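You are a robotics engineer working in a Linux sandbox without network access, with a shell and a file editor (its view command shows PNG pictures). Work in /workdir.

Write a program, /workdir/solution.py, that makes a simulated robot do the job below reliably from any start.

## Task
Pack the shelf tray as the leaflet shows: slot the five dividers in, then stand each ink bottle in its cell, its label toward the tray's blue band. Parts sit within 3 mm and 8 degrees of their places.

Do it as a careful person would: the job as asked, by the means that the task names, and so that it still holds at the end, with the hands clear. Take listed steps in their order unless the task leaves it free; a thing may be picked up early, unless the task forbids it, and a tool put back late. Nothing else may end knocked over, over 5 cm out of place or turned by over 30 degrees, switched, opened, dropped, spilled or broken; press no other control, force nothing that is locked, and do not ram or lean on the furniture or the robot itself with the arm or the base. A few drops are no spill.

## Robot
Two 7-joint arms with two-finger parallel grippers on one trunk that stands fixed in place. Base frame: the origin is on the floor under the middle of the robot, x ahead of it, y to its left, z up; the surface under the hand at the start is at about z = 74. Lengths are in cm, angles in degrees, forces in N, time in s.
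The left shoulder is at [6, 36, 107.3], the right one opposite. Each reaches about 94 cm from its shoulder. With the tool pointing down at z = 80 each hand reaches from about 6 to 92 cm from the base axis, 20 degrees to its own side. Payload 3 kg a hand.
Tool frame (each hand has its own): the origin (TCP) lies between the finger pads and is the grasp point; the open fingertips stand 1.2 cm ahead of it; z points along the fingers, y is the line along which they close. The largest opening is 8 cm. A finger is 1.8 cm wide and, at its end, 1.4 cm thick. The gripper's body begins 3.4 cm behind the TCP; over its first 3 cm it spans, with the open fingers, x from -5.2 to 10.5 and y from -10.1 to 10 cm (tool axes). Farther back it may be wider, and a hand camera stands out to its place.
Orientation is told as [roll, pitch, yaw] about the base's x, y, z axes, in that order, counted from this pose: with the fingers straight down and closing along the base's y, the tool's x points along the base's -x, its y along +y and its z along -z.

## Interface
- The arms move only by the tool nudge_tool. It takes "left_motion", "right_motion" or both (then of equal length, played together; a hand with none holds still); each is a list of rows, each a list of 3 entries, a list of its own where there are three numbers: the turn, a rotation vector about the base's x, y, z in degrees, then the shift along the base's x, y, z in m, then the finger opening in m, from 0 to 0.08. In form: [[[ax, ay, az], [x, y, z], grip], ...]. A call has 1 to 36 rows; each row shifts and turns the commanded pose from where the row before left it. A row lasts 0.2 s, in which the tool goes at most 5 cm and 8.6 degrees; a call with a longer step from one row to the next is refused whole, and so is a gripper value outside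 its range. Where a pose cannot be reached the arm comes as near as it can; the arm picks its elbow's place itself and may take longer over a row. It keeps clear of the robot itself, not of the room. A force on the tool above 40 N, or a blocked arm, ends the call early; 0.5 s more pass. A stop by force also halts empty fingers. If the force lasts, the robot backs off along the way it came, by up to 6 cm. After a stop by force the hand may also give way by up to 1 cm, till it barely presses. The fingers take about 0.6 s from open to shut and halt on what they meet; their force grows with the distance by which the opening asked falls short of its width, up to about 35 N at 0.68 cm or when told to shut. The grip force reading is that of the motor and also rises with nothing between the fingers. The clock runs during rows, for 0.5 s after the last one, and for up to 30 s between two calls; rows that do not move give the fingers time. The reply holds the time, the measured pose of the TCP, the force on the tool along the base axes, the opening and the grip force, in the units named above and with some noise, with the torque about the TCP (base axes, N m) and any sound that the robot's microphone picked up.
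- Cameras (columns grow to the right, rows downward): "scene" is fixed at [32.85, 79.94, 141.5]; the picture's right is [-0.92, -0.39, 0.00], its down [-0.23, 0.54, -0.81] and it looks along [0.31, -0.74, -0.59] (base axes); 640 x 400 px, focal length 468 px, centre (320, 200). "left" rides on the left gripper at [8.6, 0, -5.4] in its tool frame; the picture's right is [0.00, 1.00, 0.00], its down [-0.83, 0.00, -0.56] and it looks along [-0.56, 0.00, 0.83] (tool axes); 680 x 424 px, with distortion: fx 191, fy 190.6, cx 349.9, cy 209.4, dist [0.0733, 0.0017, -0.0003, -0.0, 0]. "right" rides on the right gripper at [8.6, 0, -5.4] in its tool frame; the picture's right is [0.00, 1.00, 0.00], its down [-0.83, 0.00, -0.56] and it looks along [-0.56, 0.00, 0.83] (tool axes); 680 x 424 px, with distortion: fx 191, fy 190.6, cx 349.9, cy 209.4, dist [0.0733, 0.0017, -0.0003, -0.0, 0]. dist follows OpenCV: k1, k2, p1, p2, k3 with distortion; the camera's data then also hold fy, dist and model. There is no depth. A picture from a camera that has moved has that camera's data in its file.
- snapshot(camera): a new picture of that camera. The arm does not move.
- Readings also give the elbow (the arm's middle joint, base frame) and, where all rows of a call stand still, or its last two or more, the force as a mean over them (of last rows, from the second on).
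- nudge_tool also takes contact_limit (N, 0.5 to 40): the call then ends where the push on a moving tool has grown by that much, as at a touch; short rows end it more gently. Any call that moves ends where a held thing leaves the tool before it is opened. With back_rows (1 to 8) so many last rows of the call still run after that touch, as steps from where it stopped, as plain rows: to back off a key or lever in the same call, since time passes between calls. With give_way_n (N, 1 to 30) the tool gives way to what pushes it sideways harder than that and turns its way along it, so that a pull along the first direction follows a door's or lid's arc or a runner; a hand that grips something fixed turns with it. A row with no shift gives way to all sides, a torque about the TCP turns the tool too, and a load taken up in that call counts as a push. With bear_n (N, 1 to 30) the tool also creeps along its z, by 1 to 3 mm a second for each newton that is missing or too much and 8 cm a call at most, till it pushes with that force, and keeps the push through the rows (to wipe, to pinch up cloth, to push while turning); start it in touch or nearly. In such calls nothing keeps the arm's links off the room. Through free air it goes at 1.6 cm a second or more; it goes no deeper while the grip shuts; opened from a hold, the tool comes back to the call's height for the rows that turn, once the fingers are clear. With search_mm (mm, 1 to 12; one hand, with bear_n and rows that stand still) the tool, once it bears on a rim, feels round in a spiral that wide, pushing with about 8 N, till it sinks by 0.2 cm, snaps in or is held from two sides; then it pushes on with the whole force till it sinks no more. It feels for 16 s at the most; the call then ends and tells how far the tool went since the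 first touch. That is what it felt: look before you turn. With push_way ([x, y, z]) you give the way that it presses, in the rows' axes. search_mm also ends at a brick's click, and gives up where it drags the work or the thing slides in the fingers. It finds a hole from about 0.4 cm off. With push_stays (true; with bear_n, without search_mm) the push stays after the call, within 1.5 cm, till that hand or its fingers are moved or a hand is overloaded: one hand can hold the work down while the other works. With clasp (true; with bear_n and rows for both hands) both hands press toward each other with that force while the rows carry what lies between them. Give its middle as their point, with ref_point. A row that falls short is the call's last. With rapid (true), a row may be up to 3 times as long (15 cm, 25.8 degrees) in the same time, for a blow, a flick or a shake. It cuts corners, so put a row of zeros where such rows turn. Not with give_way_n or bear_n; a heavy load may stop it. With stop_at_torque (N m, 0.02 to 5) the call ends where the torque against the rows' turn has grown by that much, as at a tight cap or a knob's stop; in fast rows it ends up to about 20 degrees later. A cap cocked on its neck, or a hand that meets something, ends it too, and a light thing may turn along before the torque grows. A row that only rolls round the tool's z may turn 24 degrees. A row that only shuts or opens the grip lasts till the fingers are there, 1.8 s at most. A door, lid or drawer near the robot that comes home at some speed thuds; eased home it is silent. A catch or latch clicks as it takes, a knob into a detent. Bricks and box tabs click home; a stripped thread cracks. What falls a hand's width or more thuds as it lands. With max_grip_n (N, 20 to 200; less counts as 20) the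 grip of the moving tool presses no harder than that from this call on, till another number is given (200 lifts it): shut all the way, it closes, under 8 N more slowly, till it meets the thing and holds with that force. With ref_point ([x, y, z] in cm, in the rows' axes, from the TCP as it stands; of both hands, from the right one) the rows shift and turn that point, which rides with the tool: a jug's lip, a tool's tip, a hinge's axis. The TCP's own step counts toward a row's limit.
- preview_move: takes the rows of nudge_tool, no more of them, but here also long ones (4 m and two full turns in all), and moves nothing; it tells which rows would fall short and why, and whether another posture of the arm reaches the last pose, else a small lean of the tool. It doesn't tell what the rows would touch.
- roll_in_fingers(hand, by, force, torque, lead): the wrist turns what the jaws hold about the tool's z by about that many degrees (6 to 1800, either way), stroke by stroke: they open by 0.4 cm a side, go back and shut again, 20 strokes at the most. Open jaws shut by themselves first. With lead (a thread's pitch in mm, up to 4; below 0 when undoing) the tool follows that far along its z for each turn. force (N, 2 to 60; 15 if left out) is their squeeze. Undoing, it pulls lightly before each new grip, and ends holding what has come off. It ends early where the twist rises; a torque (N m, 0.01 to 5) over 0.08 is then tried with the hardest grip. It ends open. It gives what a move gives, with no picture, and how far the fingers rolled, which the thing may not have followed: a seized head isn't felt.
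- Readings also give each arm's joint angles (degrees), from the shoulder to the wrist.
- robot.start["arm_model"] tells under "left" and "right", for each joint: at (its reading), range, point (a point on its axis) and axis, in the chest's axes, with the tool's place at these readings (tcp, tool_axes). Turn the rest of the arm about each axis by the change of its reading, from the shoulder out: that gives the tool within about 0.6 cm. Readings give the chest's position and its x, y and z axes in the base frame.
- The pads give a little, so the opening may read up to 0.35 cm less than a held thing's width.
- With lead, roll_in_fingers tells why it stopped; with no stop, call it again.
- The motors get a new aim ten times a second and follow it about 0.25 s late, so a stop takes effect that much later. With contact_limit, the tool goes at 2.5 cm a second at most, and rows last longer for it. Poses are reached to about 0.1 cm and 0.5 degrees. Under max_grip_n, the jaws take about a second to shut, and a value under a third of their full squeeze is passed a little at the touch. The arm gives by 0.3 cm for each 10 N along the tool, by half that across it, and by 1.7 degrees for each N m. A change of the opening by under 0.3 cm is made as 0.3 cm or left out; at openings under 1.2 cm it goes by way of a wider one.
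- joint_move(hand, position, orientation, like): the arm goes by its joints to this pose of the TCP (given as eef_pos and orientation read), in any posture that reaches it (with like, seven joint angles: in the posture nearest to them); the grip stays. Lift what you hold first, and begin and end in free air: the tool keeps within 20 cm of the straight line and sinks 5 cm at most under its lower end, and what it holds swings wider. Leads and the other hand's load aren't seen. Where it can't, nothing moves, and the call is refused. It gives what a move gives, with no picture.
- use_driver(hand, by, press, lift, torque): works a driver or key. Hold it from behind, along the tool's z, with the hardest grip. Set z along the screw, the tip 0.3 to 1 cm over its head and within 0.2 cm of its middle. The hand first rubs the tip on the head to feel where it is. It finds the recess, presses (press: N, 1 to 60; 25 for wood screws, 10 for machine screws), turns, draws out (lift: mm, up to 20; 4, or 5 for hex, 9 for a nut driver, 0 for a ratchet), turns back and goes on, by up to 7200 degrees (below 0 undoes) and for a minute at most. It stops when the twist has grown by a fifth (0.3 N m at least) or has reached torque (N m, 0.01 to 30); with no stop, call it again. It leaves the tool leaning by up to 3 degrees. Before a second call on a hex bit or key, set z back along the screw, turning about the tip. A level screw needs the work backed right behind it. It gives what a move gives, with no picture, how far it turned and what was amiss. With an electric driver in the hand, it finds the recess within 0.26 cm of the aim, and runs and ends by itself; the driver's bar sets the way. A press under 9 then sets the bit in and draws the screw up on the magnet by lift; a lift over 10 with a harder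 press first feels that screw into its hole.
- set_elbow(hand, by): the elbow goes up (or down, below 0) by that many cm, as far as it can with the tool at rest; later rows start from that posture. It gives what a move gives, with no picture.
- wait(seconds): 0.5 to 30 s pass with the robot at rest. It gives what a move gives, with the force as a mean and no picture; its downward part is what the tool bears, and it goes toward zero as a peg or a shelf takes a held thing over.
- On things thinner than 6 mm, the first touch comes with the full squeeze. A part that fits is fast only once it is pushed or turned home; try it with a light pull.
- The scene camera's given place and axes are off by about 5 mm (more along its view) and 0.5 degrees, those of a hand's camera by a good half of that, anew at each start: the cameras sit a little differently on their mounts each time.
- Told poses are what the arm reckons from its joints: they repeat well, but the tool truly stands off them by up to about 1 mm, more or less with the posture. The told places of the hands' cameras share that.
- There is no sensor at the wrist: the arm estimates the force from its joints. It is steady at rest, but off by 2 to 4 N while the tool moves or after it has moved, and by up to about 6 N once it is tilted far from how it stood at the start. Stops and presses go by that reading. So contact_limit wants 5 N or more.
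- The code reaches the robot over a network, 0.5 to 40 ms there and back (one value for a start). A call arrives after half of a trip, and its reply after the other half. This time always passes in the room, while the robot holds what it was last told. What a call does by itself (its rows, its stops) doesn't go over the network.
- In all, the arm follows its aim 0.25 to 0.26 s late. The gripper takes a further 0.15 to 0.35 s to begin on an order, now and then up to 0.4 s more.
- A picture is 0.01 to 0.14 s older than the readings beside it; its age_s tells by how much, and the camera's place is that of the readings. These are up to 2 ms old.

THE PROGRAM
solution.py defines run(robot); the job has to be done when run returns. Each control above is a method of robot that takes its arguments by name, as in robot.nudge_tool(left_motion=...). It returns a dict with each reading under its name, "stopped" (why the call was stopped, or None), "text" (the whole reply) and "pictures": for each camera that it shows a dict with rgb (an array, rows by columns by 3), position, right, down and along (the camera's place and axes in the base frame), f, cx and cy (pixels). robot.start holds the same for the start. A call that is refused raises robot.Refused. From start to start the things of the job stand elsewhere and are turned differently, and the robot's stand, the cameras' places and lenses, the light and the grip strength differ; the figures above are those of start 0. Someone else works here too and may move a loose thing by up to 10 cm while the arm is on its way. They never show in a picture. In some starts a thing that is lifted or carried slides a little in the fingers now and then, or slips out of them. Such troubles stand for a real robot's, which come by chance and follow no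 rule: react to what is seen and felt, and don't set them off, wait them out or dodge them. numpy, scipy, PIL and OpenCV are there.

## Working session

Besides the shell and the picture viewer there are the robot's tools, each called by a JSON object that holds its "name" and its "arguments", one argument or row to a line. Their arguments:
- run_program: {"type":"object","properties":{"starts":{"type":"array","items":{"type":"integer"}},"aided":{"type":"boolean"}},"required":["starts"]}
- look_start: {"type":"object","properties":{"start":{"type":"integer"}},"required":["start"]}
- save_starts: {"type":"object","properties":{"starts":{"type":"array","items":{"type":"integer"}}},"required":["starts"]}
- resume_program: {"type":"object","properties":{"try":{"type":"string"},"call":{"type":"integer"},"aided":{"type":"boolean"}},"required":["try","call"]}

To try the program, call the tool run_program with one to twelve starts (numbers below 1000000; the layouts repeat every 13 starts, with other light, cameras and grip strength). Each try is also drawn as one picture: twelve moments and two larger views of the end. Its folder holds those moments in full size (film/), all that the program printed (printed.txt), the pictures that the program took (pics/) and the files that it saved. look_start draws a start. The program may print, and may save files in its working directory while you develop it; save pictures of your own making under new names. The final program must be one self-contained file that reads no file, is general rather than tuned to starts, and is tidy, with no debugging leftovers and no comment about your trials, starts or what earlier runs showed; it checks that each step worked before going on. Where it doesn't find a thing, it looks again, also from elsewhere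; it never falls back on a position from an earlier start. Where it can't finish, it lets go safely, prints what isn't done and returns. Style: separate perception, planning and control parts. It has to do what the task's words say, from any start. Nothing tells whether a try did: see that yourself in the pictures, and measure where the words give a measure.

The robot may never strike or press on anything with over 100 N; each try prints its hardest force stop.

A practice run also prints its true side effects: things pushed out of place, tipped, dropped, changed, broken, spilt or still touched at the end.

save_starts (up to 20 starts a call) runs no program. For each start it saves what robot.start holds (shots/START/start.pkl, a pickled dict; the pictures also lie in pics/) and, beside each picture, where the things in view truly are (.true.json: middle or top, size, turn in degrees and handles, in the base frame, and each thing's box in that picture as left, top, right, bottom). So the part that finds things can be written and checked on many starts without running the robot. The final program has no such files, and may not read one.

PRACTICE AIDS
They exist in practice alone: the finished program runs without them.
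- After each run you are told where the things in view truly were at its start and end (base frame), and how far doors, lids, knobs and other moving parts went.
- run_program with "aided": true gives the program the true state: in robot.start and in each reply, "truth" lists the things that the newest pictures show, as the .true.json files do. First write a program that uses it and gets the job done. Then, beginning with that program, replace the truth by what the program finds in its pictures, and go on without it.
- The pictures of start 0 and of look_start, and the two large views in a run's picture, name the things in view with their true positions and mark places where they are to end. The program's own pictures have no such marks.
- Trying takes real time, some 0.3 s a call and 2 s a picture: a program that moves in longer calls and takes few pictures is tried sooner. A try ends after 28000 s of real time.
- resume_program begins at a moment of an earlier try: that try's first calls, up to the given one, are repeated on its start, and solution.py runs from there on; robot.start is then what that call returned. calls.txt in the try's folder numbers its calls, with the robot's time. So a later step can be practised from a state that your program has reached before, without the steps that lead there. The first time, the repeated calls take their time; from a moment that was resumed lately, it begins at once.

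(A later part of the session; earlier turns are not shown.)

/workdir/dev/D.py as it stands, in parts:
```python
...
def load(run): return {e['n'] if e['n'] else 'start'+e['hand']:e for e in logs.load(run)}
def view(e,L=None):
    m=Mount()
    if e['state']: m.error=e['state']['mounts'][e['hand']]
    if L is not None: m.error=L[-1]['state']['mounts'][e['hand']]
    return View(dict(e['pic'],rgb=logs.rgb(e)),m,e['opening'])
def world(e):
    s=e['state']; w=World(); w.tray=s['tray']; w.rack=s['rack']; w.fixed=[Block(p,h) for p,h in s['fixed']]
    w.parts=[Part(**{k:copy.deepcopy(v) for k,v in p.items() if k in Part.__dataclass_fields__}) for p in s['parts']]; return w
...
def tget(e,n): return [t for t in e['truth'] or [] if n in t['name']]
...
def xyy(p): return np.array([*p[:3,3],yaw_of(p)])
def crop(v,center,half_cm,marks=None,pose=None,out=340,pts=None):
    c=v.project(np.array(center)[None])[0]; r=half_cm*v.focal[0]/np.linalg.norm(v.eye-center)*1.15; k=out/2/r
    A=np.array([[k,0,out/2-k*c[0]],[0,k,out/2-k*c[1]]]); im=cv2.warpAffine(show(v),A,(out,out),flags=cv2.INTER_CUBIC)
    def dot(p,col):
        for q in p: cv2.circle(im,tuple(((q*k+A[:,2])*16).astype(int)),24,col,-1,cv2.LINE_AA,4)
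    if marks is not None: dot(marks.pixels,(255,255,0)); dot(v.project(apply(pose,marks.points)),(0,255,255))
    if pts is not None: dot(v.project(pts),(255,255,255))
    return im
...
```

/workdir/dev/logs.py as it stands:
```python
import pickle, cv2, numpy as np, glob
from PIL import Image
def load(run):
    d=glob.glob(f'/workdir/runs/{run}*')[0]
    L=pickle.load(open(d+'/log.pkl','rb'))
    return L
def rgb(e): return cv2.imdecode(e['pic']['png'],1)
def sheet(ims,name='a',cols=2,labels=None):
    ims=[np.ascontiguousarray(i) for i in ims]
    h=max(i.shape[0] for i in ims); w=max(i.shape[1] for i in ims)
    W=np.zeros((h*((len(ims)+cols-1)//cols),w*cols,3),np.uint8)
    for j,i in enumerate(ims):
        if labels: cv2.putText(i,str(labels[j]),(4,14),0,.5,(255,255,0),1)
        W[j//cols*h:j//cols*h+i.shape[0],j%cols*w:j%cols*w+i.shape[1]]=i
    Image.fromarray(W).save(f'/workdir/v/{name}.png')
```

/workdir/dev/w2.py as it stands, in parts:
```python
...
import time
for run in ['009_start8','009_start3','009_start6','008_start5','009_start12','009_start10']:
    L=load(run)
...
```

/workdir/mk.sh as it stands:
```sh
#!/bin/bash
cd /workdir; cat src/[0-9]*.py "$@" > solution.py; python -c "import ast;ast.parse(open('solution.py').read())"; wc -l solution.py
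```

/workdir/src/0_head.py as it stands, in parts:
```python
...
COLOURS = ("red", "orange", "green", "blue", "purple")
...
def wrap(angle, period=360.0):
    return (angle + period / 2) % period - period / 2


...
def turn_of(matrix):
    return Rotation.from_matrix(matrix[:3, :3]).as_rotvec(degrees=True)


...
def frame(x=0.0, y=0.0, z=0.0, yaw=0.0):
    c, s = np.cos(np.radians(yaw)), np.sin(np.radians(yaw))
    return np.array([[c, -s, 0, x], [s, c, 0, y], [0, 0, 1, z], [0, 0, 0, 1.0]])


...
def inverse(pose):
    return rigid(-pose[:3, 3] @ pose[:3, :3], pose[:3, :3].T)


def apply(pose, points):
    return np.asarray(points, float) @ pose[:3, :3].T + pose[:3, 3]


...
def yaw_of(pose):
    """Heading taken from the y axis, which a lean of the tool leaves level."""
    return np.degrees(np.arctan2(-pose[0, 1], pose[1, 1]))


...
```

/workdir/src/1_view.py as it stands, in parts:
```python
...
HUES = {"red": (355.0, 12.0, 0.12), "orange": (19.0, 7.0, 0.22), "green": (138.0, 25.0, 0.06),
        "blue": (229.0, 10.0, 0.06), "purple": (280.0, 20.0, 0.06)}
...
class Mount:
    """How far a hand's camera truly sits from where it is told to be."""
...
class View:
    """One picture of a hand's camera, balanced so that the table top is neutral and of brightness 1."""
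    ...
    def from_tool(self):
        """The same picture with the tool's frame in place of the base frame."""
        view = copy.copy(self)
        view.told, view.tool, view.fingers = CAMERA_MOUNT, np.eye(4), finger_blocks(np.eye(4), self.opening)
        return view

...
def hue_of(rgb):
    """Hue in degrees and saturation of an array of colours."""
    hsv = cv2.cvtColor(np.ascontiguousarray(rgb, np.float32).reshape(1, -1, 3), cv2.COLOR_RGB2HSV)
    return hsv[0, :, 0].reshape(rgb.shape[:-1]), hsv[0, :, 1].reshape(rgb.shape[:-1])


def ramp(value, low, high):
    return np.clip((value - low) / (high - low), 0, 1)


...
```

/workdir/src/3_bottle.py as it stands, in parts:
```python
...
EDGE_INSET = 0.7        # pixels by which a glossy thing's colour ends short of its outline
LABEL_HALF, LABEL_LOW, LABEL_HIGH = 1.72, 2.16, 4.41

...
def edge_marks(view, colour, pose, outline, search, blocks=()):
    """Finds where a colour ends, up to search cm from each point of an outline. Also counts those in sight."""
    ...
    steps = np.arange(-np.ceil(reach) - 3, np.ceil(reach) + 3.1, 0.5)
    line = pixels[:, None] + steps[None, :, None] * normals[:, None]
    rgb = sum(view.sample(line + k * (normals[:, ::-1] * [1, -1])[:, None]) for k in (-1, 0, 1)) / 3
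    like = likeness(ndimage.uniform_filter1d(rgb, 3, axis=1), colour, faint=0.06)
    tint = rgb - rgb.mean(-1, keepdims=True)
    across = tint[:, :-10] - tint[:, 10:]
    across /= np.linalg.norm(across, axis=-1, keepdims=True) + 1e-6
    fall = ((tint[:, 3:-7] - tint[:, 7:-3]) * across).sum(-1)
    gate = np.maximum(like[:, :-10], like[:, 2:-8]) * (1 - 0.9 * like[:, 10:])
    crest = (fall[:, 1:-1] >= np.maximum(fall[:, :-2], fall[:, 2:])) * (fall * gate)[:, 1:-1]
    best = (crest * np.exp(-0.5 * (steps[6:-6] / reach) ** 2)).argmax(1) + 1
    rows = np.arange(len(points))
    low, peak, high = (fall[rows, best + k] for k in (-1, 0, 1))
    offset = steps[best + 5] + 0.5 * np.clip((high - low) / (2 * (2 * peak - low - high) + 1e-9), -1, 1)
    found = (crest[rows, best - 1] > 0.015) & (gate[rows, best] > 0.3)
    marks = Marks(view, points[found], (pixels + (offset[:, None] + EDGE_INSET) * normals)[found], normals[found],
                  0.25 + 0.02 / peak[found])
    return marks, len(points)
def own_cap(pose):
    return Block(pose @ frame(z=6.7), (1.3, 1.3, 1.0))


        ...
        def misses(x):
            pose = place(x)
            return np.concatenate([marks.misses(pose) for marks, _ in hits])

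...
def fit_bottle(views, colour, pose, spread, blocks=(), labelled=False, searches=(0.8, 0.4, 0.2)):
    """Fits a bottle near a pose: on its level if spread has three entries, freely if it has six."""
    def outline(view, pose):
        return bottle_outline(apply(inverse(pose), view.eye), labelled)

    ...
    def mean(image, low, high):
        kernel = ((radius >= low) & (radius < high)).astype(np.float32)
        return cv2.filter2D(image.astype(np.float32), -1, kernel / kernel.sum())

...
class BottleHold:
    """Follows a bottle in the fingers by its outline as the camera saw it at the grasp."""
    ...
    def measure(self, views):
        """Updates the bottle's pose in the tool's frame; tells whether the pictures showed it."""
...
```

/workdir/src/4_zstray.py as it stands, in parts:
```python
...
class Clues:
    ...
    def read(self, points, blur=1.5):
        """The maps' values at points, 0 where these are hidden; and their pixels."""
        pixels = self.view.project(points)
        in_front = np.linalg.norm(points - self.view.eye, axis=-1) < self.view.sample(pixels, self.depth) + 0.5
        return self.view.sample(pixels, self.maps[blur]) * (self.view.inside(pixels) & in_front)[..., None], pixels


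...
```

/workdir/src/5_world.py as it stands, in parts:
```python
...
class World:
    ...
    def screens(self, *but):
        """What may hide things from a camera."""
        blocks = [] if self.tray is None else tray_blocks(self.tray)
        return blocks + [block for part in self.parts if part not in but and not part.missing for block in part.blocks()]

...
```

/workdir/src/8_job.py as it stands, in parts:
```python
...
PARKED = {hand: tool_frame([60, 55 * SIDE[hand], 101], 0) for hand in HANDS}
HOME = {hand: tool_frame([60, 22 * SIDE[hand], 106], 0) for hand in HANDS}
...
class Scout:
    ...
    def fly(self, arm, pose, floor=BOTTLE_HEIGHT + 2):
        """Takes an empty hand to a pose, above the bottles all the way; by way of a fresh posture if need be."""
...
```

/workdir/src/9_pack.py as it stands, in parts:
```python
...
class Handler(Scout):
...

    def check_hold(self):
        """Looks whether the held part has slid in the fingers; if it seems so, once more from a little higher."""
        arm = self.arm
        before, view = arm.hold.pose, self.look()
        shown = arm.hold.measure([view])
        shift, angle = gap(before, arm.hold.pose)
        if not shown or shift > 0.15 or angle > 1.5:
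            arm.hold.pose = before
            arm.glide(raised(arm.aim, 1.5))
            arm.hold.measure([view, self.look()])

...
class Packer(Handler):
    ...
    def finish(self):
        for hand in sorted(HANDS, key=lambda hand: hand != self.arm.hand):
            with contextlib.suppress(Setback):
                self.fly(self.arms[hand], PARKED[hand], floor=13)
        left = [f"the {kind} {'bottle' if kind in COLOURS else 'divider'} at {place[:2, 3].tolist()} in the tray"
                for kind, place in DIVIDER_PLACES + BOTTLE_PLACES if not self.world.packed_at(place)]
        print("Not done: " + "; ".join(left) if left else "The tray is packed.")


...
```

View /workdir/runs/011_start34/film.png

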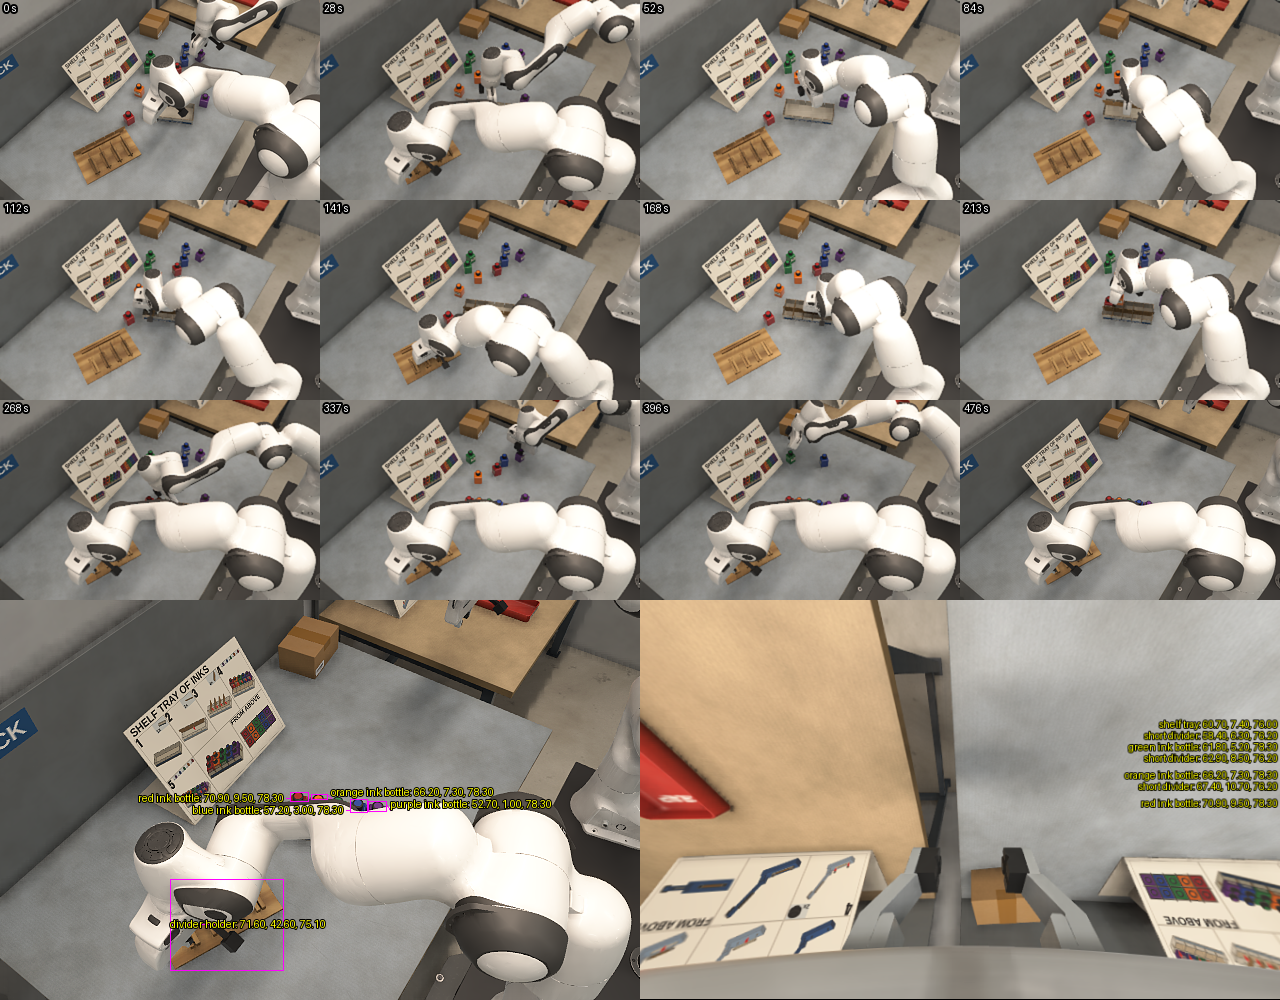

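```bash
cd /workdir; cp solution.py dev/baseline1.py; ls runs/011_start34 runs/011_start34/film; head -5 runs/011_start34/calls.txt
```

```text
runs/011_start34:
calls.txt
film
film.png
pics
printed.txt
solution.py

runs/011_start34/film:
00_0s.png
01_28s.png
02_52s.png
03_84s.png
04_112s.png
05_141s.png
06_168s.png
07_213s.png
08_268s.png
09_337s.png
10_396s.png
11_476s.png
1 2.7 s nudge_tool
2 4.3 s nudge_tool
3 4.3 s snapshot
4 6.8 s nudge_tool
5 6.8 s snapshot
```

```bash
cd /workdir; ls runs/011_start34/pics | wc -l; ls runs/011_start34/pics | tr '\n' ' ' | cut -c1-1500; awk '{printf "%s:%s:%s ", $1,$2,substr($4,1,1)}' runs/011_start34/calls.txt | cut -c1200-3800
```

```text
190
000_left.json 000_left.png 000_right.json 000_right.png 000_scene.json 000_scene.png 003_left.json 003_left.png 006_left.json 006_left.png 008_left.json 008_left.png 012_right.json 012_right.png 014_right.json 014_right.png 016_right.json 016_right.png 019_right.json 019_right.png 021_right.json 021_right.png 024_right.json 024_right.png 027_right.json 027_right.png 032_left.json 032_left.png 034_left.json 034_left.png 037_left.json 037_left.png 040_left.json 040_left.png 044_left.json 044_left.png 046_left.json 046_left.png 051_left.json 051_left.png 054_left.json 054_left.png 060_left.json 060_left.png 063_left.json 063_left.png 067_left.json 067_left.png 070_left.json 070_left.png 076_left.json 076_left.png 078_left.json 078_left.png 083_left.json 083_left.png 086_left.json 086_left.png 092_left.json 092_left.png 094_left.json 094_left.png 099_left.json 099_left.png 101_left.json 101_left.png 107_left.json 107_left.png 109_left.json 109_left.png 114_left.json 114_left.png 116_left.json 116_left.png 122_left.json 122_left.png 124_left.json 124_left.png 126_left.json 126_left.png 131_left.json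 131_left.png 134_left.json 134_left.png 139_left.json 139_left.png 142_left.json 142_left.png 146_left.json 146_left.png 148_left.json 148_left.png 154_left.json 154_left.png 158_right.json 158_right.png 162_right.json 162_right.png 165_right.json 165_right.png 167_right.json 167_right.png 171_right.json 171_right.png 175_right.json 175_right.png 180_right.json 180_right.png 184_right.
n 115:195.8:s 116:201.9:n 117:201.9:s 118:203.7:n 119:205.6:n 120:207.4:n 121:207.4:s 122:211.2:n 123:211.3:s 124:212.6:n 125:215.7:n 126:216.6:n 127:218.1:n 128:218.1:s 129:221.6:n 130:228.1:n 131:228.1:s 132:229.8:n 133:231.7:n 134:233.3:n 135:233.3:s 136:240.3:n 137:240.4:s 138:241.7:n 139:241.7:s 140:243.8:n 141:245.8:n 142:247.2:n 143:247.2:s 144:248.5:n 145:250.5:n 146:251.8:n 147:251.8:s 148:253.2:n 149:255.1:n 150:256.4:n 151:256.4:s 152:257.8:n 153:259.7:n 154:261.1:n 155:261.1:s 156:263.0:n 157:264.9:n 158:266.3:n 159:266.3:s 160:267.7:n 161:269.7:n 162:271.0:n 163:274.6:n 164:274.6:s 165:276.0:n 166:276.0:s 167:278.3:n 168:280.0:n 169:281.4:n 170:282.9:n 171:283.0:s 172:285.5:w 173:285.5:s 174:288.0:n 175:288.0:s 176:289.7:n 177:291.6:n 178:293.2:n 179:293.2:s 180:296.7:n 181:296.7:s 182:298.1:n 183:301.2:n 184:302.3:n 185:303.9:n 186:303.9:s 187:307.2:n 188:307.2:s 189:308.8:n 190:310.8:n 191:311.9:n 192:311.9:s 193:318.8:n 194:318.8:s 195:320.2:n 196:320.2:s 197:322.2:n 198:325.3:n 199:326.8:n 200:328.3:n 201:328.3:s 202:331.6:n 203:331.7:s 204:333.3:n 205:335.2:n 206:337.0:n 207:337.0:s 208:342.4:n 209:342.4:s 210:343.7:n 211:346.8:n 212:347.9:n 213:349.5:n 214:349.5:s 215:352.2:n 216:352.3:s 217:353.9:n 218:355.9:n 219:357.5:n 220:357.5:s 221:363.0:n 222:363.0:s 223:364.2:n 224:367.4:n 225:368.8:n 226:370.3:n 227:370.3:s 228:373.9:n 229:373.9:s 230:375.6:n 231:377.5:n 232:379.1:n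 233:379.1:s 234:384.9:n 235:384.9:s 236:386.2:n 237:389.3:n 238:390.7:n 239:392.2:n 240:392.2:s 241:395.6:n 242:395.6:s 243:397.1:n 244:399.1:n 245:400.7:n 246:400.7:s 247:406.5:n 248:406.5:s 249:407.8:n 250:410.9:n 251:412.3:n 252:413.8:n 253:413.8:s 254:417.2:n 255:417.2:s 256:418.7:n 257:420.6:n 258:422.3:n 259:422.3:s 260:428.2:n 261:428.2:s 262:429.5:n 263:432.6:n 264:433.7:n 265:435.2:n 266:435.3:s 267:439.0:n 268:439.0:s 269:440.5:n 270:442.4:n 271:444.2:n 272:444.2:s 273:451.4:n 274:451.4:s 275:452.7:n 276:455.8:n 277:457.2:n 278:458.8:n 279:458.8:s 280:461.1:n 281:461.1:s 282:466.5:n 283:466.5:s 284:473.8:n 285:474.6:s 286:475.9:n 
```

```bash
cd /workdir; ls runs/011_start34/pics/*.png | sed 's/.*\///' | tr '\n' ' ' | cut -c550-1100; python - <<'EOF'
import sys,glob; sys.path.insert(0,'dev')
import logs, numpy as np
from PIL import Image
fs=sorted(glob.glob('runs/011_start34/pics/*.png'))
print([f.split('/')[-1] for f in fs[40:62]])
EOF
```

```text
t.png 139_left.png 142_left.png 146_left.png 148_left.png 154_left.png 158_right.png 162_right.png 165_right.png 167_right.png 171_right.png 175_right.png 180_right.png 184_right.png 188_right.png 194_right.png 196_right.png 202_right.png 204_right.png 206_right.png 210_right.png 212_right.png 218_right.png 220_right.png 224_right.png 227_right.png 229_right.png 234_right.png 236_right.png 241_right.png 243_right.png 248_right.png 250_right.png 255_right.png 257_right.png 262_right.png 264_right.png 269_right.png 271_right.png 276_right.png 279_
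['131_left.png', '134_left.png', '139_left.png', '142_left.png', '146_left.png', '148_left.png', '154_left.png', '158_right.png', '162_right.png', '165_right.png', '167_right.png', '171_right.png', '175_right.png', '180_right.png', '184_right.png', '188_right.png', '194_right.png', '196_right.png', '202_right.png', '204_right.png', '206_right.png', '210_right.png']
```

```bash
cd /workdir; python - <<'EOF'
p='src/9_pack.py'; s=open(p).read()
s=s.replace("self.fly(self.arms[hand], PARKED[hand], floor=13)","self.fly(self.arms[hand], HOME[hand], floor=13)")
open(p,'w').write(s)
EOF
./mk.sh dev/tail.py
```

```text
2338 solution.py
```

{"name": "run_program", "arguments": {
  "starts": [34],
  "aided": true
}}

```text
start 34: the program ran to its end; ended at 434 s after 255 calls; force stops 0; side effects: none; picture: runs/012_start34/film.png
truly, at the start (base frame, cm): shelf tray middle [60.3, 7.2, 76.0], turned -154.0 degrees; long divider middle [78.0, 39.7, 76.6], turned -114.0 degrees; short divider middle [72.4, 50.5, 76.6], turned -24.0 degrees; short divider middle [70.1, 45.5, 76.6], turned -24.0 degrees; short divider middle [67.9, 40.4, 76.6], turned -24.0 degrees; short divider middle [65.6, 35.4, 76.6], turned -24.0 degrees; red ink bottle middle [74.2, 22.4, 77.9], turned -19.0 degrees; red ink bottle middle [71.7, -18.9, 77.9], turned 146.0 degrees; orange ink bottle middle [80.4, 5.4, 77.9], turned -170.0 degrees; orange ink bottle middle [77.3, -8.1, 77.9], turned 123.0 degrees; green ink bottle middle [86.5, -11.2, 77.9], turned -48.0 degrees; green ink bottle middle [89.8, -18.7, 77.9], turned -104.0 degrees; blue ink bottle middle [72.0, -27.3, 77.9], turned 137.0 degrees; blue ink bottle middle [76.0, -36.2, 77.9], turned -129.0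 degrees; purple ink bottle middle [48.2, -8.1, 77.9], turned 15.0 degrees; purple ink bottle middle [66.2, -36.2, 77.9], turned -99.0 degrees
truly, at the end (base frame, cm): shelf tray middle [60.9, 7.2, 76.0], turned -153.0 degrees; long divider middle [60.9, 7.2, 76.2], turned -153.0 degrees; short divider middle [67.6, 10.6, 76.2], turned -63.0 degrees; short divider middle [63.1, 8.3, 76.2], turned -63.0 degrees; short divider middle [58.6, 6.1, 76.2], turned -64.0 degrees; short divider middle [54.1, 3.8, 76.2], turned -63.0 degrees; red ink bottle middle [71.0, 9.4, 78.3], turned -153.0 degrees; red ink bottle middle [68.8, 13.8, 78.3], turned -152.0 degrees; orange ink bottle middle [66.4, 7.2, 78.3], turned -152.0 degrees; orange ink bottle middle [64.4, 11.7, 78.3], turned -154.0 degrees; green ink bottle middle [61.9, 4.8, 78.3], turned -154.0 degrees; green ink bottle middle [59.7, 9.4, 78.3], turned -153.0 degrees; blue ink bottle middle [55.4, 7.2, 78.3], turned -153.0 degrees; blue ink bottle middle [57.5, 2.6, 78.3], turned -154.0 degrees; purple ink bottle middle [50.9, 4.8, 78.3], turned -153.0 degrees; purple ink bottle middle [53.2, 0.3, 78.3], turned -153.0 degrees
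```

```bash
cd /workdir; grep -c snapshot runs/011_start34/calls.txt; cat runs/011_start34/pics/139_left.json; echo; python - <<'EOF'
import glob,json
fs=sorted(glob.glob('runs/011_start34/pics/*.json'))[3:]
sn=[l.split() for l in open('runs/011_start34/calls.txt') if 'snapshot' in l]
for f,s in zip(fs,sn):
    j=json.load(open(f))
    if 110<int(s[0])<190: print(s[:2],f.split('/')[-1],j['position'])
EOF
```

```text
92
{"position": [78.63, 13.13, 95.0], "right": [0.4317, -0.9021, -0.0015], "down": [-0.7459, -0.3579, 0.5618], "along": [-0.5074, -0.2414, -0.8272], "f": 191.0, "cx": 349.9, "cy": 209.4, "fy": 190.6, "dist": [0.0733, 0.0017, -0.0003, -0.0, 0], "model": "radial", "age_s": 0.041}
['115', '195.8'] 139_left.json [78.63, 13.13, 95.0]
['117', '201.9'] 142_left.json [71.05, 6.11, 93.3]
['121', '207.4'] 146_left.json [71.02, 6.29, 85.31]
['123', '211.3'] 148_left.json [56.99, 5.33, 91.03]
['128', '218.1'] 154_left.json [56.89, 5.26, 93.67]
['131', '228.1'] 158_right.json [92.51, -12.96, 97.51]
['135', '233.3'] 162_right.json [92.5, -12.94, 89.61]
['137', '240.4'] 165_right.json [58.16, -0.04, 95.39]
['139', '241.7'] 167_right.json [58.15, -0.07, 96.91]
['143', '247.2'] 171_right.json [58.66, 0.54, 96.4]
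['147', '251.8'] 175_right.json [58.75, 0.41, 96.36]
['151', '256.4'] 180_right.json [58.59, 0.12, 96.42]
['155', '261.1'] 184_right.json [58.71, 0.68, 96.43]
['159', '266.3'] 188_right.json [58.39, 0.62, 96.32]
['164', '274.6'] 194_right.json [60.75, -15.57, 92.37]
['166', '276.0'] 196_right.json [60.76, -15.64, 93.84]
['171', '283.0'] 202_right.json [60.25, -16.21, 97.59]
['173', '285.5'] 204_right.json [60.25, -16.2, 97.58]
['175', '288.0'] 206_right.json [55.74, -16.17, 94.77]
['179', '293.2'] 210_right.json [55.69, -16.07, 86.77]
['181', '296.7'] 212_right.json [53.82, 1.48, 92.48]
['186', '303.9'] 218_right.json [53.92, 1.48, 95.24]
['188', '307.2'] 220_right.json [70.51, -42.89, 94.72]
```

```bash
cd /workdir; python - <<'EOF'
import sys,glob; sys.path.insert(0,'dev')
import logs, numpy as np, cv2
from PIL import Image
ns=['162','165','167','171','180','188','194','196']
ims=[cv2.resize(np.array(Image.open(f'runs/011_start34/pics/{n}_right.png').convert('RGB'))[110:380,215:485],None,fx=1.45,fy=1.45,interpolation=cv2.INTER_CUBIC) for n in ns]
logs.sheet(ims,cols=4,labels=ns)
EOF
```

```text
(no output)
```

View /workdir/v/a.png

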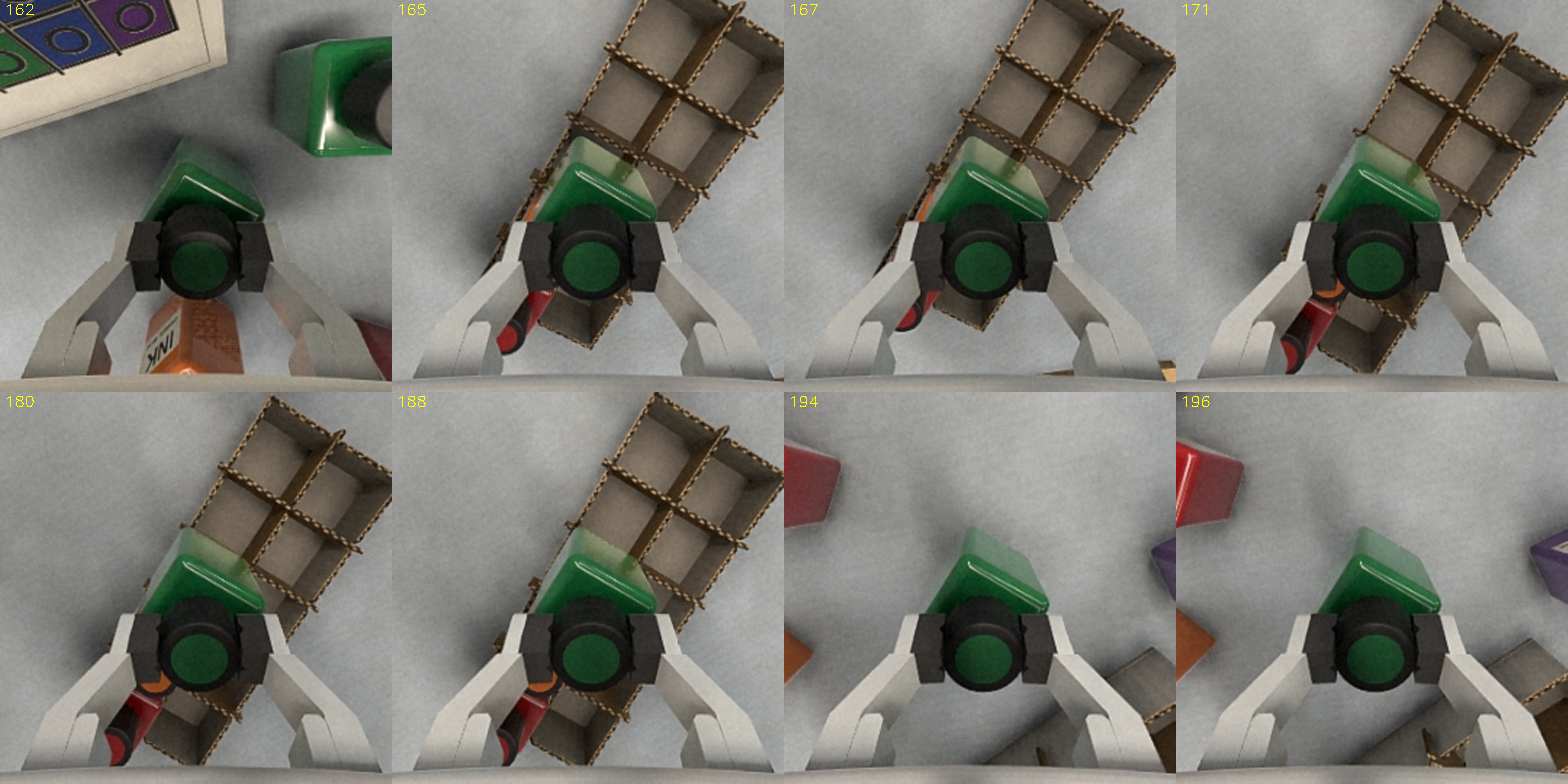

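```bash
cd /workdir/dev; cat > x1.py <<'EOF'
from D import *
import json
from PIL import Image
L=load('012_start34'); m=Mount(); m.error=L[-1]['state']['mounts']['right']
def V(n,op=2.72):
    j=json.load(open(f'/workdir/runs/011_start34/pics/{n}_right.json')); j['rgb']=np.array(Image.open(f'/workdir/runs/011_start34/pics/{n}_right.png').convert('RGB'))
    return View(j,m,op)
v0=V(158,5); v=V(162)
pose=frame(86.5,-11.2,74,-48)
f0=fit_bottle([v0],'green',pose,(0.5,0.5,10),(),True,(0.6,0.3,0.2)); print(xyy(f0.pose),f0.share)
f=fit_bottle([v],'green',f0.pose,(0.5,0.5,10),(),True,(0.6,0.3,0.2)); print(xyy(f.pose),f.share)
h=BottleHold(v,'green',f.pose,True); print(h.outline.shape)
ims=[crop(v,apply(f.pose,[0,0,6]),3.5,pts=apply(f.pose,h.outline[0]),out=400)]
for ns in ([165],[165,167],[171],[175],[180],[184],[188],[194],[194,196]):
    vs=[V(n) for n in ns]; h.pose=h.first
    ok=h.measure(vs); d=h.pose@inverse(h.first); print(ns,ok,d[:3,3],turn_of(d))
    p=vs[-1].tool@h.pose
    ims.append(crop(vs[-1],apply(p,[0,0,6]),3.5,pts=apply(p,h.outline[0]),out=400))
logs.sheet(ims[:8],cols=4)
EOF
python x1.py
```

```text
[ 86.52 -11.25  74.   -46.29] 0.8055555555555556
[ 86.45 -11.24  74.   -45.97] 0.9629629629629629
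(3, 26, 3)
[165] True [-0.35  0.    0.21] [-0.14 -6.27  0.33]
[165, 167] True [-0.35  0.    0.21] [-0.47 -6.3   1.1 ]
[171] True [-0.4   0.    0.24] [-0.89 -6.05  2.1 ]
[175] True [-0.37  0.    0.22] [-0.62 -5.7   1.46]
[180] True [-0.41  0.    0.25] [-0.67 -5.82  1.59]
[184] True [-0.33  0.    0.2 ] [-0.5  -5.93  1.18]
[188] True [-0.4   0.    0.24] [-0.87 -5.76  2.07]
[194] True [-0. -0. -0.] [ 0.01  0.44 -0.03]
[194, 196] True [-0.01 -0.   -0.01] [ 0.    0.59 -0.01]
```

View /workdir/v/a.png

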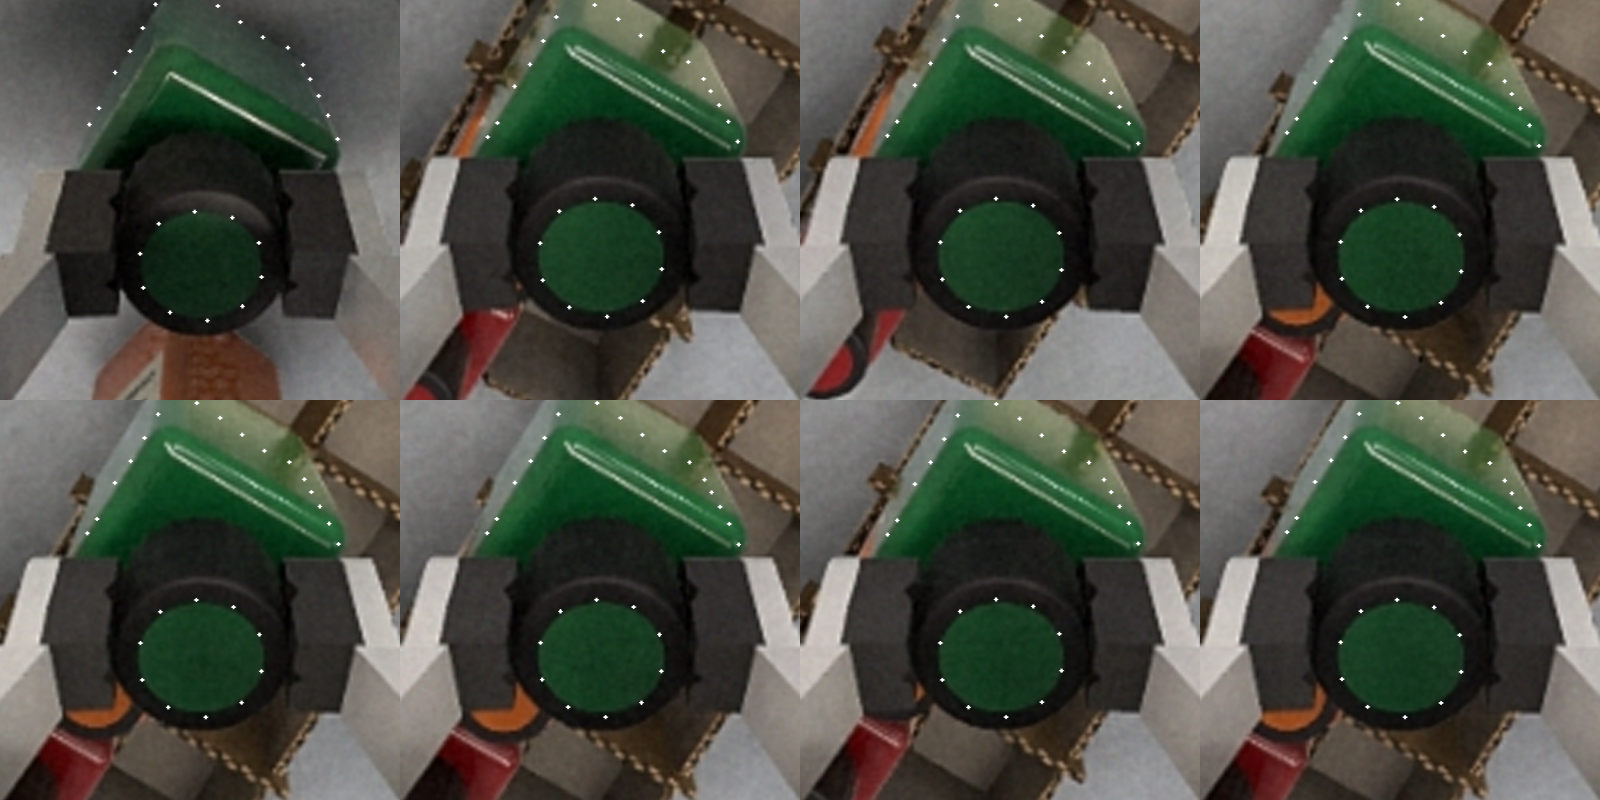

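```bash
cd /workdir/dev; cat > x2.py <<'EOF'
from D import *
rows=[]
for run in ['008_start0','008_start1','008_start2','008_start5','009_start11','009_start12','009_start3','009_start4','009_start7','009_start9','012_start34']:
    L=logs.load(run); h=None
    for i,e in enumerate(L):
        if e['kind']!='snap' or not e['state']: continue
        if e['tag'].endswith('take'):
            nx=L[i+1]['state']; held=[p for p in nx['parts'] if p['held']]
            h=None
            if held and held[0]['kind'] in COLOURS:
                v=view(e); col=held[0]['kind']; h=BottleHold(v,col,v.tool@nx['hold'],True)
                ts=tget(e,col); t=min(ts,key=lambda t:np.linalg.norm(t['centre']-v.tool[:3,3])); c0=apply(inverse(v.tool),t['centre'])
        elif h and 'check_hold' in e['tag']:
            v=view(e); ts=tget(e,col); t=min(ts,key=lambda t:np.linalg.norm(t['centre']-v.tool[:3,3])); c=apply(inverse(v.tool),t['centre'])
            disc=h.outline[:,h.outline[0,:,2]>7.5]
            m,n=edge_marks(v.from_tool(),col,h.first,disc,0.15,[own_cap(h.first)])
            r=m.misses(h.first)*m.sigma
            h.pose=h.first; ok=h.measure([v]); d=h.pose@inverse(h.first)
            cm=apply(h.pose,[0,0,3.9])-apply(h.first,[0,0,3.9])
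            rows.append((np.linalg.norm(c-c0),run,e['n'],col,len(r),np.sqrt(np.mean(r**2)) if len(r) else 9,np.median(np.abs(r)) if len(r) else 9,(c-c0).round(2),cm.round(2),turn_of(d).round(1)))
rows.sort(key=lambda r:r[0])
still=[r for r in rows if r[0]<0.16]
print(len(still),'still: rms',np.percentile([r[5] for r in still],[50,90,100]),'med',np.percentile([r[6] for r in still],[50,90,100]),min(r[4] for r in still))
for r in rows:
    if r[0]>=0.16 or r[5]>0.4 or np.linalg.norm(r[8])>0.1: print('%.2f'%r[0],*r[1:5],'rms %.2f med %.2f'%r[5:7],*r[7:])
EOF
python x2.py
```

```text
117 still: rms [0.34 9.   9.  ] med [0.18 9.   9.  ] 0
0.03 008_start5 153 green 9 rms 0.44 med 0.27 [-0.02  0.02 -0.  ] [ 0.02  0.   -0.  ] [-0.   0.2 -0.5]
0.03 009_start7 112 red 10 rms 0.46 med 0.21 [ 0.02 -0.    0.02] [0.03 0.   0.01] [-0.   0.3 -0.2]
0.03 008_start2 210 orange 9 rms 1.37 med 0.26 [0.02 0.01 0.02] [ 0.02  0.   -0.  ] [-0.1  0.2 -0.5]
0.03 008_start2 223 green 10 rms 1.48 med 0.40 [0.01 0.   0.03] [ 0.02  0.   -0.02] [-0.   0.  -0.2]
0.04 008_start5 243 green 9 rms 0.98 med 0.14 [ 0.03  0.01 -0.  ] [-0.04  0.   -0.01] [-0.  -0.5  0.1]
0.04 009_start7 138 green 7 rms 0.47 med 0.36 [-0.03 -0.01 -0.01] [ 0.02  0.   -0.  ] [0.  0.1 0.3]
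0.04 009_start12 179 red 10 rms 1.04 med 0.10 [ 0.02  0.02 -0.03] [ 0.02  0.   -0.  ] [0.  0.2 0.6]
0.04 008_start2 236 blue 8 rms 1.22 med 0.65 [ 0.03  0.   -0.03] [ 0.02  0.   -0.03] [-0.   0.1 -0. ]
0.04 009_start4 179 red 0 rms 9.00 med 9.00 [-0.03 -0.03 -0.01] [ 0.01 -0.   -0.  ] [-0.1  0.  -0.1]
0.05 009_start3 235 red 0 rms 9.00 med 9.00 [ 0.02 -0.01 -0.04] [ 0.02  0.   -0.  ] [-0.   0.1 -0.1]
0.06 008_start2 165 purple 8 rms 0.52 med 0.22 [-0.05  0.01  0.02] [ 0.03 -0.   -0.  ] [-0.   0.2 -0.1]
0.06 009_start7 180 red 10 rms 0.77 med 0.18 [-0.01 -0.06 -0.01] [ 0.02  0.   -0.  ] [-0.1  0.1 -0.4]
0.06 009_start9 214 green 10 rms 1.49 med 0.65 [ 0.02 -0.05 -0.03] [ 0.    0.   -0.01] [-0.   0.1  0.4]
0.06 009_start9 175 purple 8 rms 0.48 med 0.46 [ 0.04  0.05 -0.02] [ 0.04  0.   -0.01] [0.  0.3 0.1]
0.06 008_start5 229 orange 0 rms 9.00 med 9.00 [-0.06 -0.02  0.02] [0.02 0.   0.01] [0. 0. 0.]
0.06 009_start3 197 blue 10 rms 0.80 med 0.19 [-0.02  0.05 -0.04] [ 0.03  0.   -0.03] [ 0.1 -0.2  0.6]
0.07 008_start0 166 purple 8 rms 0.47 med 0.25 [ 0.03 -0.04  0.04] [ 0.04  0.   -0.01] [0.  0.1 0.4]
0.07 008_start2 180 red 0 rms 9.00 med 9.00 [-0.02  0.05 -0.04] [ 0.02  0.   -0.  ] [-0.1  0.1 -0.3]
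0.07 012_start34 244 purple 9 rms 0.46 med 0.30 [-0.01 -0.06 -0.04] [ 0.04  0.   -0.01] [ 0.   0.3 -0.3]
0.07 008_start5 194 red 0 rms 9.00 med 9.00 [ 0.01  0.07 -0.  ] [ 0.01 -0.    0.  ] [-0.1  0.  -0.1]
0.07 008_start1 258 blue 10 rms 0.84 med 0.16 [ 0.01 -0.07 -0.02] [-0.02  0.   -0.01] [ 0.  -0.3 -0.3]
0.07 009_start9 240 purple 0 rms 9.00 med 9.00 [0.05 0.05 0.01] [0.   0.   0.02] [0. 0. 0.]
0.08 008_start5 256 blue 10 rms 0.95 med 0.08 [0.05 0.04 0.04] [-0.01  0.   -0.  ] [-0.  -0.2  0.2]
0.08 009_start7 234 purple 10 rms 0.49 med 0.29 [ 0.04 -0.06  0.03] [ 0.01  0.   -0.01] [-0.   0.   0.1]
0.08 009_start7 153 blue 8 rms 0.42 med 0.22 [ 0.04  0.06 -0.02] [ 0.03  0.   -0.02] [ 0.  -0.   0.1]
0.08 009_start7 166 purple 9 rms 1.19 med 0.32 [0.03 0.06 0.04] [ 0.03  0.   -0.01] [0.  0.1 0.2]
0.08 008_start1 272 purple 0 rms 9.00 med 9.00 [ 0.07  0.01 -0.03] [ 0.02  0.   -0.01] [-0.1  0.2 -0.1]
0.09 009_start9 188 red 10 rms 1.35 med 0.30 [-0.06  0.06  0.01] [-0.03  0.    0.01] [ 0.  -0.3 -0.1]
0.09 012_start34 218 green 0 rms 9.00 med 9.00 [ 0.01 -0.08  0.04] [ 0.03  0.   -0.  ] [0.1 0.3 0.2]
0.09 008_start5 127 red 0 rms 9.00 med 9.00 [-0.08  0.02 -0.04] [0.02 0.   0.  ] [0.1 0.1 0.2]
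0.09 008_start2 249 purple 9 rms 0.89 med 0.18 [-0.04 -0.08 -0.01] [ 0.04  0.   -0.03] [0.  0.2 0.4]
0.09 012_start34 143 green 10 rms 0.36 med 0.21 [ 0.02  0.07 -0.06] [-0.7   0.    0.06] [ 0.9 -5.7 -2.2]
0.09 009_start11 248 blue 9 rms 0.42 med 0.16 [-0.08 -0.02 -0.05] [-0.  0.  0.] [ 0.  -0.1  0.2]
0.10 008_start5 210 red 0 rms 9.00 med 9.00 [ 0.02 -0.07  0.07] [0.04 0.   0.09] [-0.3 -0.3 -0.4]
0.10 009_start3 310 blue 8 rms 2.00 med 2.18 [-0.    0.09  0.03] [0.02 0.   0.11] [-0.  -0.2 -5.2]
0.10 012_start34 137 green 10 rms 0.38 med 0.28 [0.01 0.09 0.03] [-0.53  0.    0.02] [ 2.1 -4.9 -5.1]
0.10 009_start3 264 green 0 rms 9.00 med 9.00 [-0.09  0.03  0.04] [ 0.01  0.   -0.01] [0.  0.  0.1]
0.10 009_start11 184 purple 0 rms 9.00 med 9.00 [ 0.08  0.02 -0.06] [ 0.02  0.   -0.  ] [0.1 0.1 0.2]
0.10 009_start9 227 blue 0 rms 9.00 med 9.00 [-0.05 -0.04  0.08] [-0.03  0.    0.01] [ 0.1 -0.1  0.2]
0.10 012_start34 179 purple 8 rms 1.05 med 1.06 [0.08 0.02 0.06] [0.04 0.   0.03] [-0.   0.   3.3]
0.11 008_start0 238 purple 10 rms 0.42 med 0.25 [ 0.05 -0.06 -0.07] [0.02 0.   0.  ] [0.  0.2 0.5]
0.11 008_start2 178 red 0 rms 9.00 med 9.00 [-0.05  0.08  0.06] [ 0.01  0.   -0.07] [-0.5  1.3 -1.2]
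0.11 008_start1 203 red 0 rms 9.00 med 9.00 [0.1  0.05 0.01] [ 0.01  0.   -0.  ] [ 0.  -0.   0.1]
0.11 012_start34 145 green 10 rms 0.42 med 0.18 [ 0.03  0.08 -0.07] [0.02 0.   0.  ] [ 0.   0.1 -0.1]
0.11 009_start4 110 red 10 rms 0.43 med 0.40 [ 0.04 -0.1  -0.03] [-0. -0. -0.] [-0.1  0.  -0.4]
0.12 008_start0 110 red 10 rms 1.80 med 1.87 [ 0.06 -0.06  0.08] [ 0.03 -0.    0.09] [-0.  -0.   3.7]
0.12 009_start3 323 purple 10 rms 0.46 med 0.24 [ 0.11 -0.04 -0.03] [ 0.02  0.   -0.01] [0.  0.1 0.3]
0.12 009_start3 308 blue 9 rms 1.86 med 1.97 [0.03 0.09 0.08] [0.02 0.   0.11] [-0.  -0.2 -5.1]
0.13 009_start4 209 green 9 rms 0.40 med 0.37 [-0.05  0.07 -0.09] [-0.02  0.   -0.  ] [-0.  -0.3  0. ]
0.13 008_start0 112 red 10 rms 1.88 med 1.96 [ 0.06 -0.07  0.1 ] [ 0.02 -0.    0.11] [-0.   0.   3.4]
0.13 008_start1 245 green 7 rms 2.15 med 2.32 [-0.02  0.04  0.13] [0.11 0.   0.09] [-0.   0.1 -0.5]
0.16 009_start11 276 purple 10 rms 0.20 med 0.16 [-0.14  0.02 -0.07] [ 0.02  0.   -0.01] [ 0.   0.1 -0.4]
0.16 009_start3 222 purple 10 rms 0.35 med 0.21 [ 0.15  0.05 -0.03] [ 0.01  0.   -0.01] [-0.  -0.  -0.1]
0.17 009_start12 232 blue 10 rms 0.31 med 0.27 [ 0.16  0.01 -0.02] [ 0.02  0.   -0.01] [-0.  0. -0.]
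0.17 012_start34 177 purple 8 rms 0.92 med 0.81 [ 0.17  0.03 -0.01] [0.06 0.   0.01] [-0.  -0.1  3.2]
0.19 008_start0 153 blue 9 rms 0.24 med 0.08 [ 0.   -0.18 -0.05] [-0.01  0.    0.01] [-0.1 -0.1  0.6]
0.20 008_start0 209 green 10 rms 0.48 med 0.27 [-0.18  0.07 -0.01] [ 0.03  0.   -0.01] [-0.   0.1 -0.1]
0.22 009_start11 164 blue 10 rms 0.12 med 0.09 [ 0.18 -0.1  -0.07] [-0.03 -0.    0.01] [-0.  -0.2  0.4]
0.24 008_start0 179 red 10 rms 0.30 med 0.19 [-0.23 -0.05 -0.04] [ 0.01 -0.    0.  ] [0.  0.1 0.2]
0.40 008_start1 119 red 0 rms 9.00 med 9.00 [0.09 0.07 0.39] [0.1  0.   0.37] [-0.  -0.1 -0.2]
0.46 008_start1 117 red 0 rms 9.00 med 9.00 [0.11 0.02 0.44] [0.11 0.   0.37] [-0.1  0.  -0.3]
```

```bash
cd /workdir; python - <<'EOF'
p='src/3_bottle.py'; s=open(p).read()
old="""    gate = np.maximum(like[:, :-10], like[:, 2:-8]) * (1 - 0.9 * like[:, 10:])
"""
new="""    inner = np.maximum(like[:, :-10], like[:, 2:-8])
    if colour in MIRRORING:
        inner = np.maximum(inner, ramp(np.abs(wrap(hue_of(across + 1)[0] - HUES[colour][0])), 45, 30))
    gate = inner * (1 - 0.9 * like[:, 10:])
"""
assert old in s
s=s.replace(old,new)
s=s.replace("LABEL_HALF, LABEL_LOW, LABEL_HIGH = 1.72, 2.16, 4.41","LABEL_LOW, LABEL_HIGH = 2.16, 4.41\nMIRRORING = (\"green\", \"purple\")     # glass that mirrors brown card changes its hue, but still steps toward it")
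open(p,'w').write(s)
EOF
cd dev; python x1.py; sed -i 's/if r\[0\]>=0.16 or r\[5\]>0.4 or np.linalg.norm(r\[8\])>0.1:/if r[0]>0.3 or np.linalg.norm(r[8])>0.07 or np.linalg.norm(r[9])>1:/' x2.py; python x2.py
```

```text
[ 86.53 -11.25  74.   -46.07] 0.8888888888888888
[ 86.46 -11.24  74.   -48.58] 1.0
(3, 28, 3)
[165] True [ 0. -0. -0.] [ 0.   -0.02 -0.  ]
[165, 167] True [-0. -0.  0.] [ 0.1  -0.01 -0.27]
[171] True [-0.01 -0.   -0.  ] [ 0.03  0.09 -0.07]
[175] True [-0.01 -0.   -0.01] [ 0.04  0.17 -0.1 ]
[180] True [-0.   -0.   -0.01] [ 0.02  0.28 -0.05]
[184] True [ 0.    0.   -0.01] [-0.02  0.24  0.06]
[188] True [-0. -0. -0.] [ 0.05  0.17 -0.13]
[194] True [ 0.    0.   -0.01] [-0.    0.52  0.01]
[194, 196] True [-0.    0.   -0.01] [-0.01  0.69  0.02]
117 still: rms [0.34 9.   9.  ] med [0.18 9.   9.  ] 0
0.06 009_start11 233 green 10 rms 0.24 med 0.15 [ 0.06 -0.   -0.  ] [-0.09  0.   -0.02] [-0.7 -1.1  1.7]
0.10 008_start5 210 red 0 rms 9.00 med 9.00 [ 0.02 -0.07  0.07] [0.04 0.   0.09] [-0.3 -0.3 -0.4]
0.10 009_start3 310 blue 8 rms 2.00 med 2.18 [-0.    0.09  0.03] [0.02 0.   0.11] [-0.  -0.2 -5.2]
0.10 012_start34 179 purple 8 rms 1.05 med 1.06 [0.08 0.02 0.06] [0.04 0.   0.03] [-0.   0.   3.3]
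0.11 008_start2 178 red 0 rms 9.00 med 9.00 [-0.05  0.08  0.06] [ 0.01  0.   -0.07] [-0.5  1.3 -1.2]
0.12 008_start0 110 red 10 rms 1.80 med 1.87 [ 0.06 -0.06  0.08] [ 0.03 -0.    0.09] [-0.  -0.   3.7]
0.12 009_start3 308 blue 9 rms 1.86 med 1.97 [0.03 0.09 0.08] [0.02 0.   0.11] [-0.  -0.2 -5.1]
0.13 008_start0 112 red 10 rms 1.88 med 1.96 [ 0.06 -0.07  0.1 ] [ 0.02 -0.    0.11] [-0.   0.   3.4]
0.13 008_start1 245 green 7 rms 2.15 med 2.32 [-0.02  0.04  0.13] [0.11 0.   0.09] [-0.   0.3 -0.6]
0.17 012_start34 177 purple 8 rms 0.92 med 0.81 [ 0.17  0.03 -0.01] [0.06 0.   0.01] [-0.  -0.1  3.2]
0.40 008_start1 119 red 0 rms 9.00 med 9.00 [0.09 0.07 0.39] [0.1  0.   0.37] [-0.  -0.1 -0.2]
0.46 008_start1 117 red 0 rms 9.00 med 9.00 [0.11 0.02 0.44] [0.11 0.   0.37] [-0.1  0.  -0.3]
```

```bash
cd /workdir/dev; cat > x3.py <<'EOF'
from D import *
import D
res={0:[],1:[]}
for run in ['008_start0','008_start1','008_start2','008_start5','009_start11','009_start12','009_start3','009_start4','009_start7','009_start9','012_start34']:
    L=logs.load(run)
    for i,e in enumerate(L):
        if e['kind']!='snap' or not e['state'] or not (e['tag'].endswith('take') or e['tag'].endswith('take>look')): continue
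        v=view(e); w=world(e)
        ps=[p for p in w.parts if p.kind in ('green','purple') and p.place is None and np.linalg.norm(p.pose[:2,3]-v.tool[:2,3])<3]
        if not ps: continue
        p=ps[0]; t=min(tget(e,p.kind),key=lambda t:np.linalg.norm(t['centre']-v.tool[:3,3]))
        for k in (0,1):
            D.MIRRORING=("green","purple") if k else ()
            f=fit_bottle([v],p.kind,p.pose,(0.5,0.5,10),w.screens(p),True,(0.6,0.3,0.2))
            res[k].append((np.linalg.norm(f.pose[:2,3]-t['centre'][:2]),abs(wrap(yaw_of(f.pose)-t['yaw'],90)),f.share))
for k in res: r=np.array(res[k]); print(k,len(r),np.percentile(r[:,0],[50,90,100]),np.percentile(r[:,1],[50,90,100]),np.percentile(r[:,2],[0,10,50]))
EOF
python x3.py
```

```text
0 103 [0.06 0.12 9.5 ] [ 0.56  1.21 30.83] [0.   0.82 0.97]
1 103 [0.06 0.12 9.5 ] [ 0.55  1.2  30.83] [0.   0.86 0.97]
```

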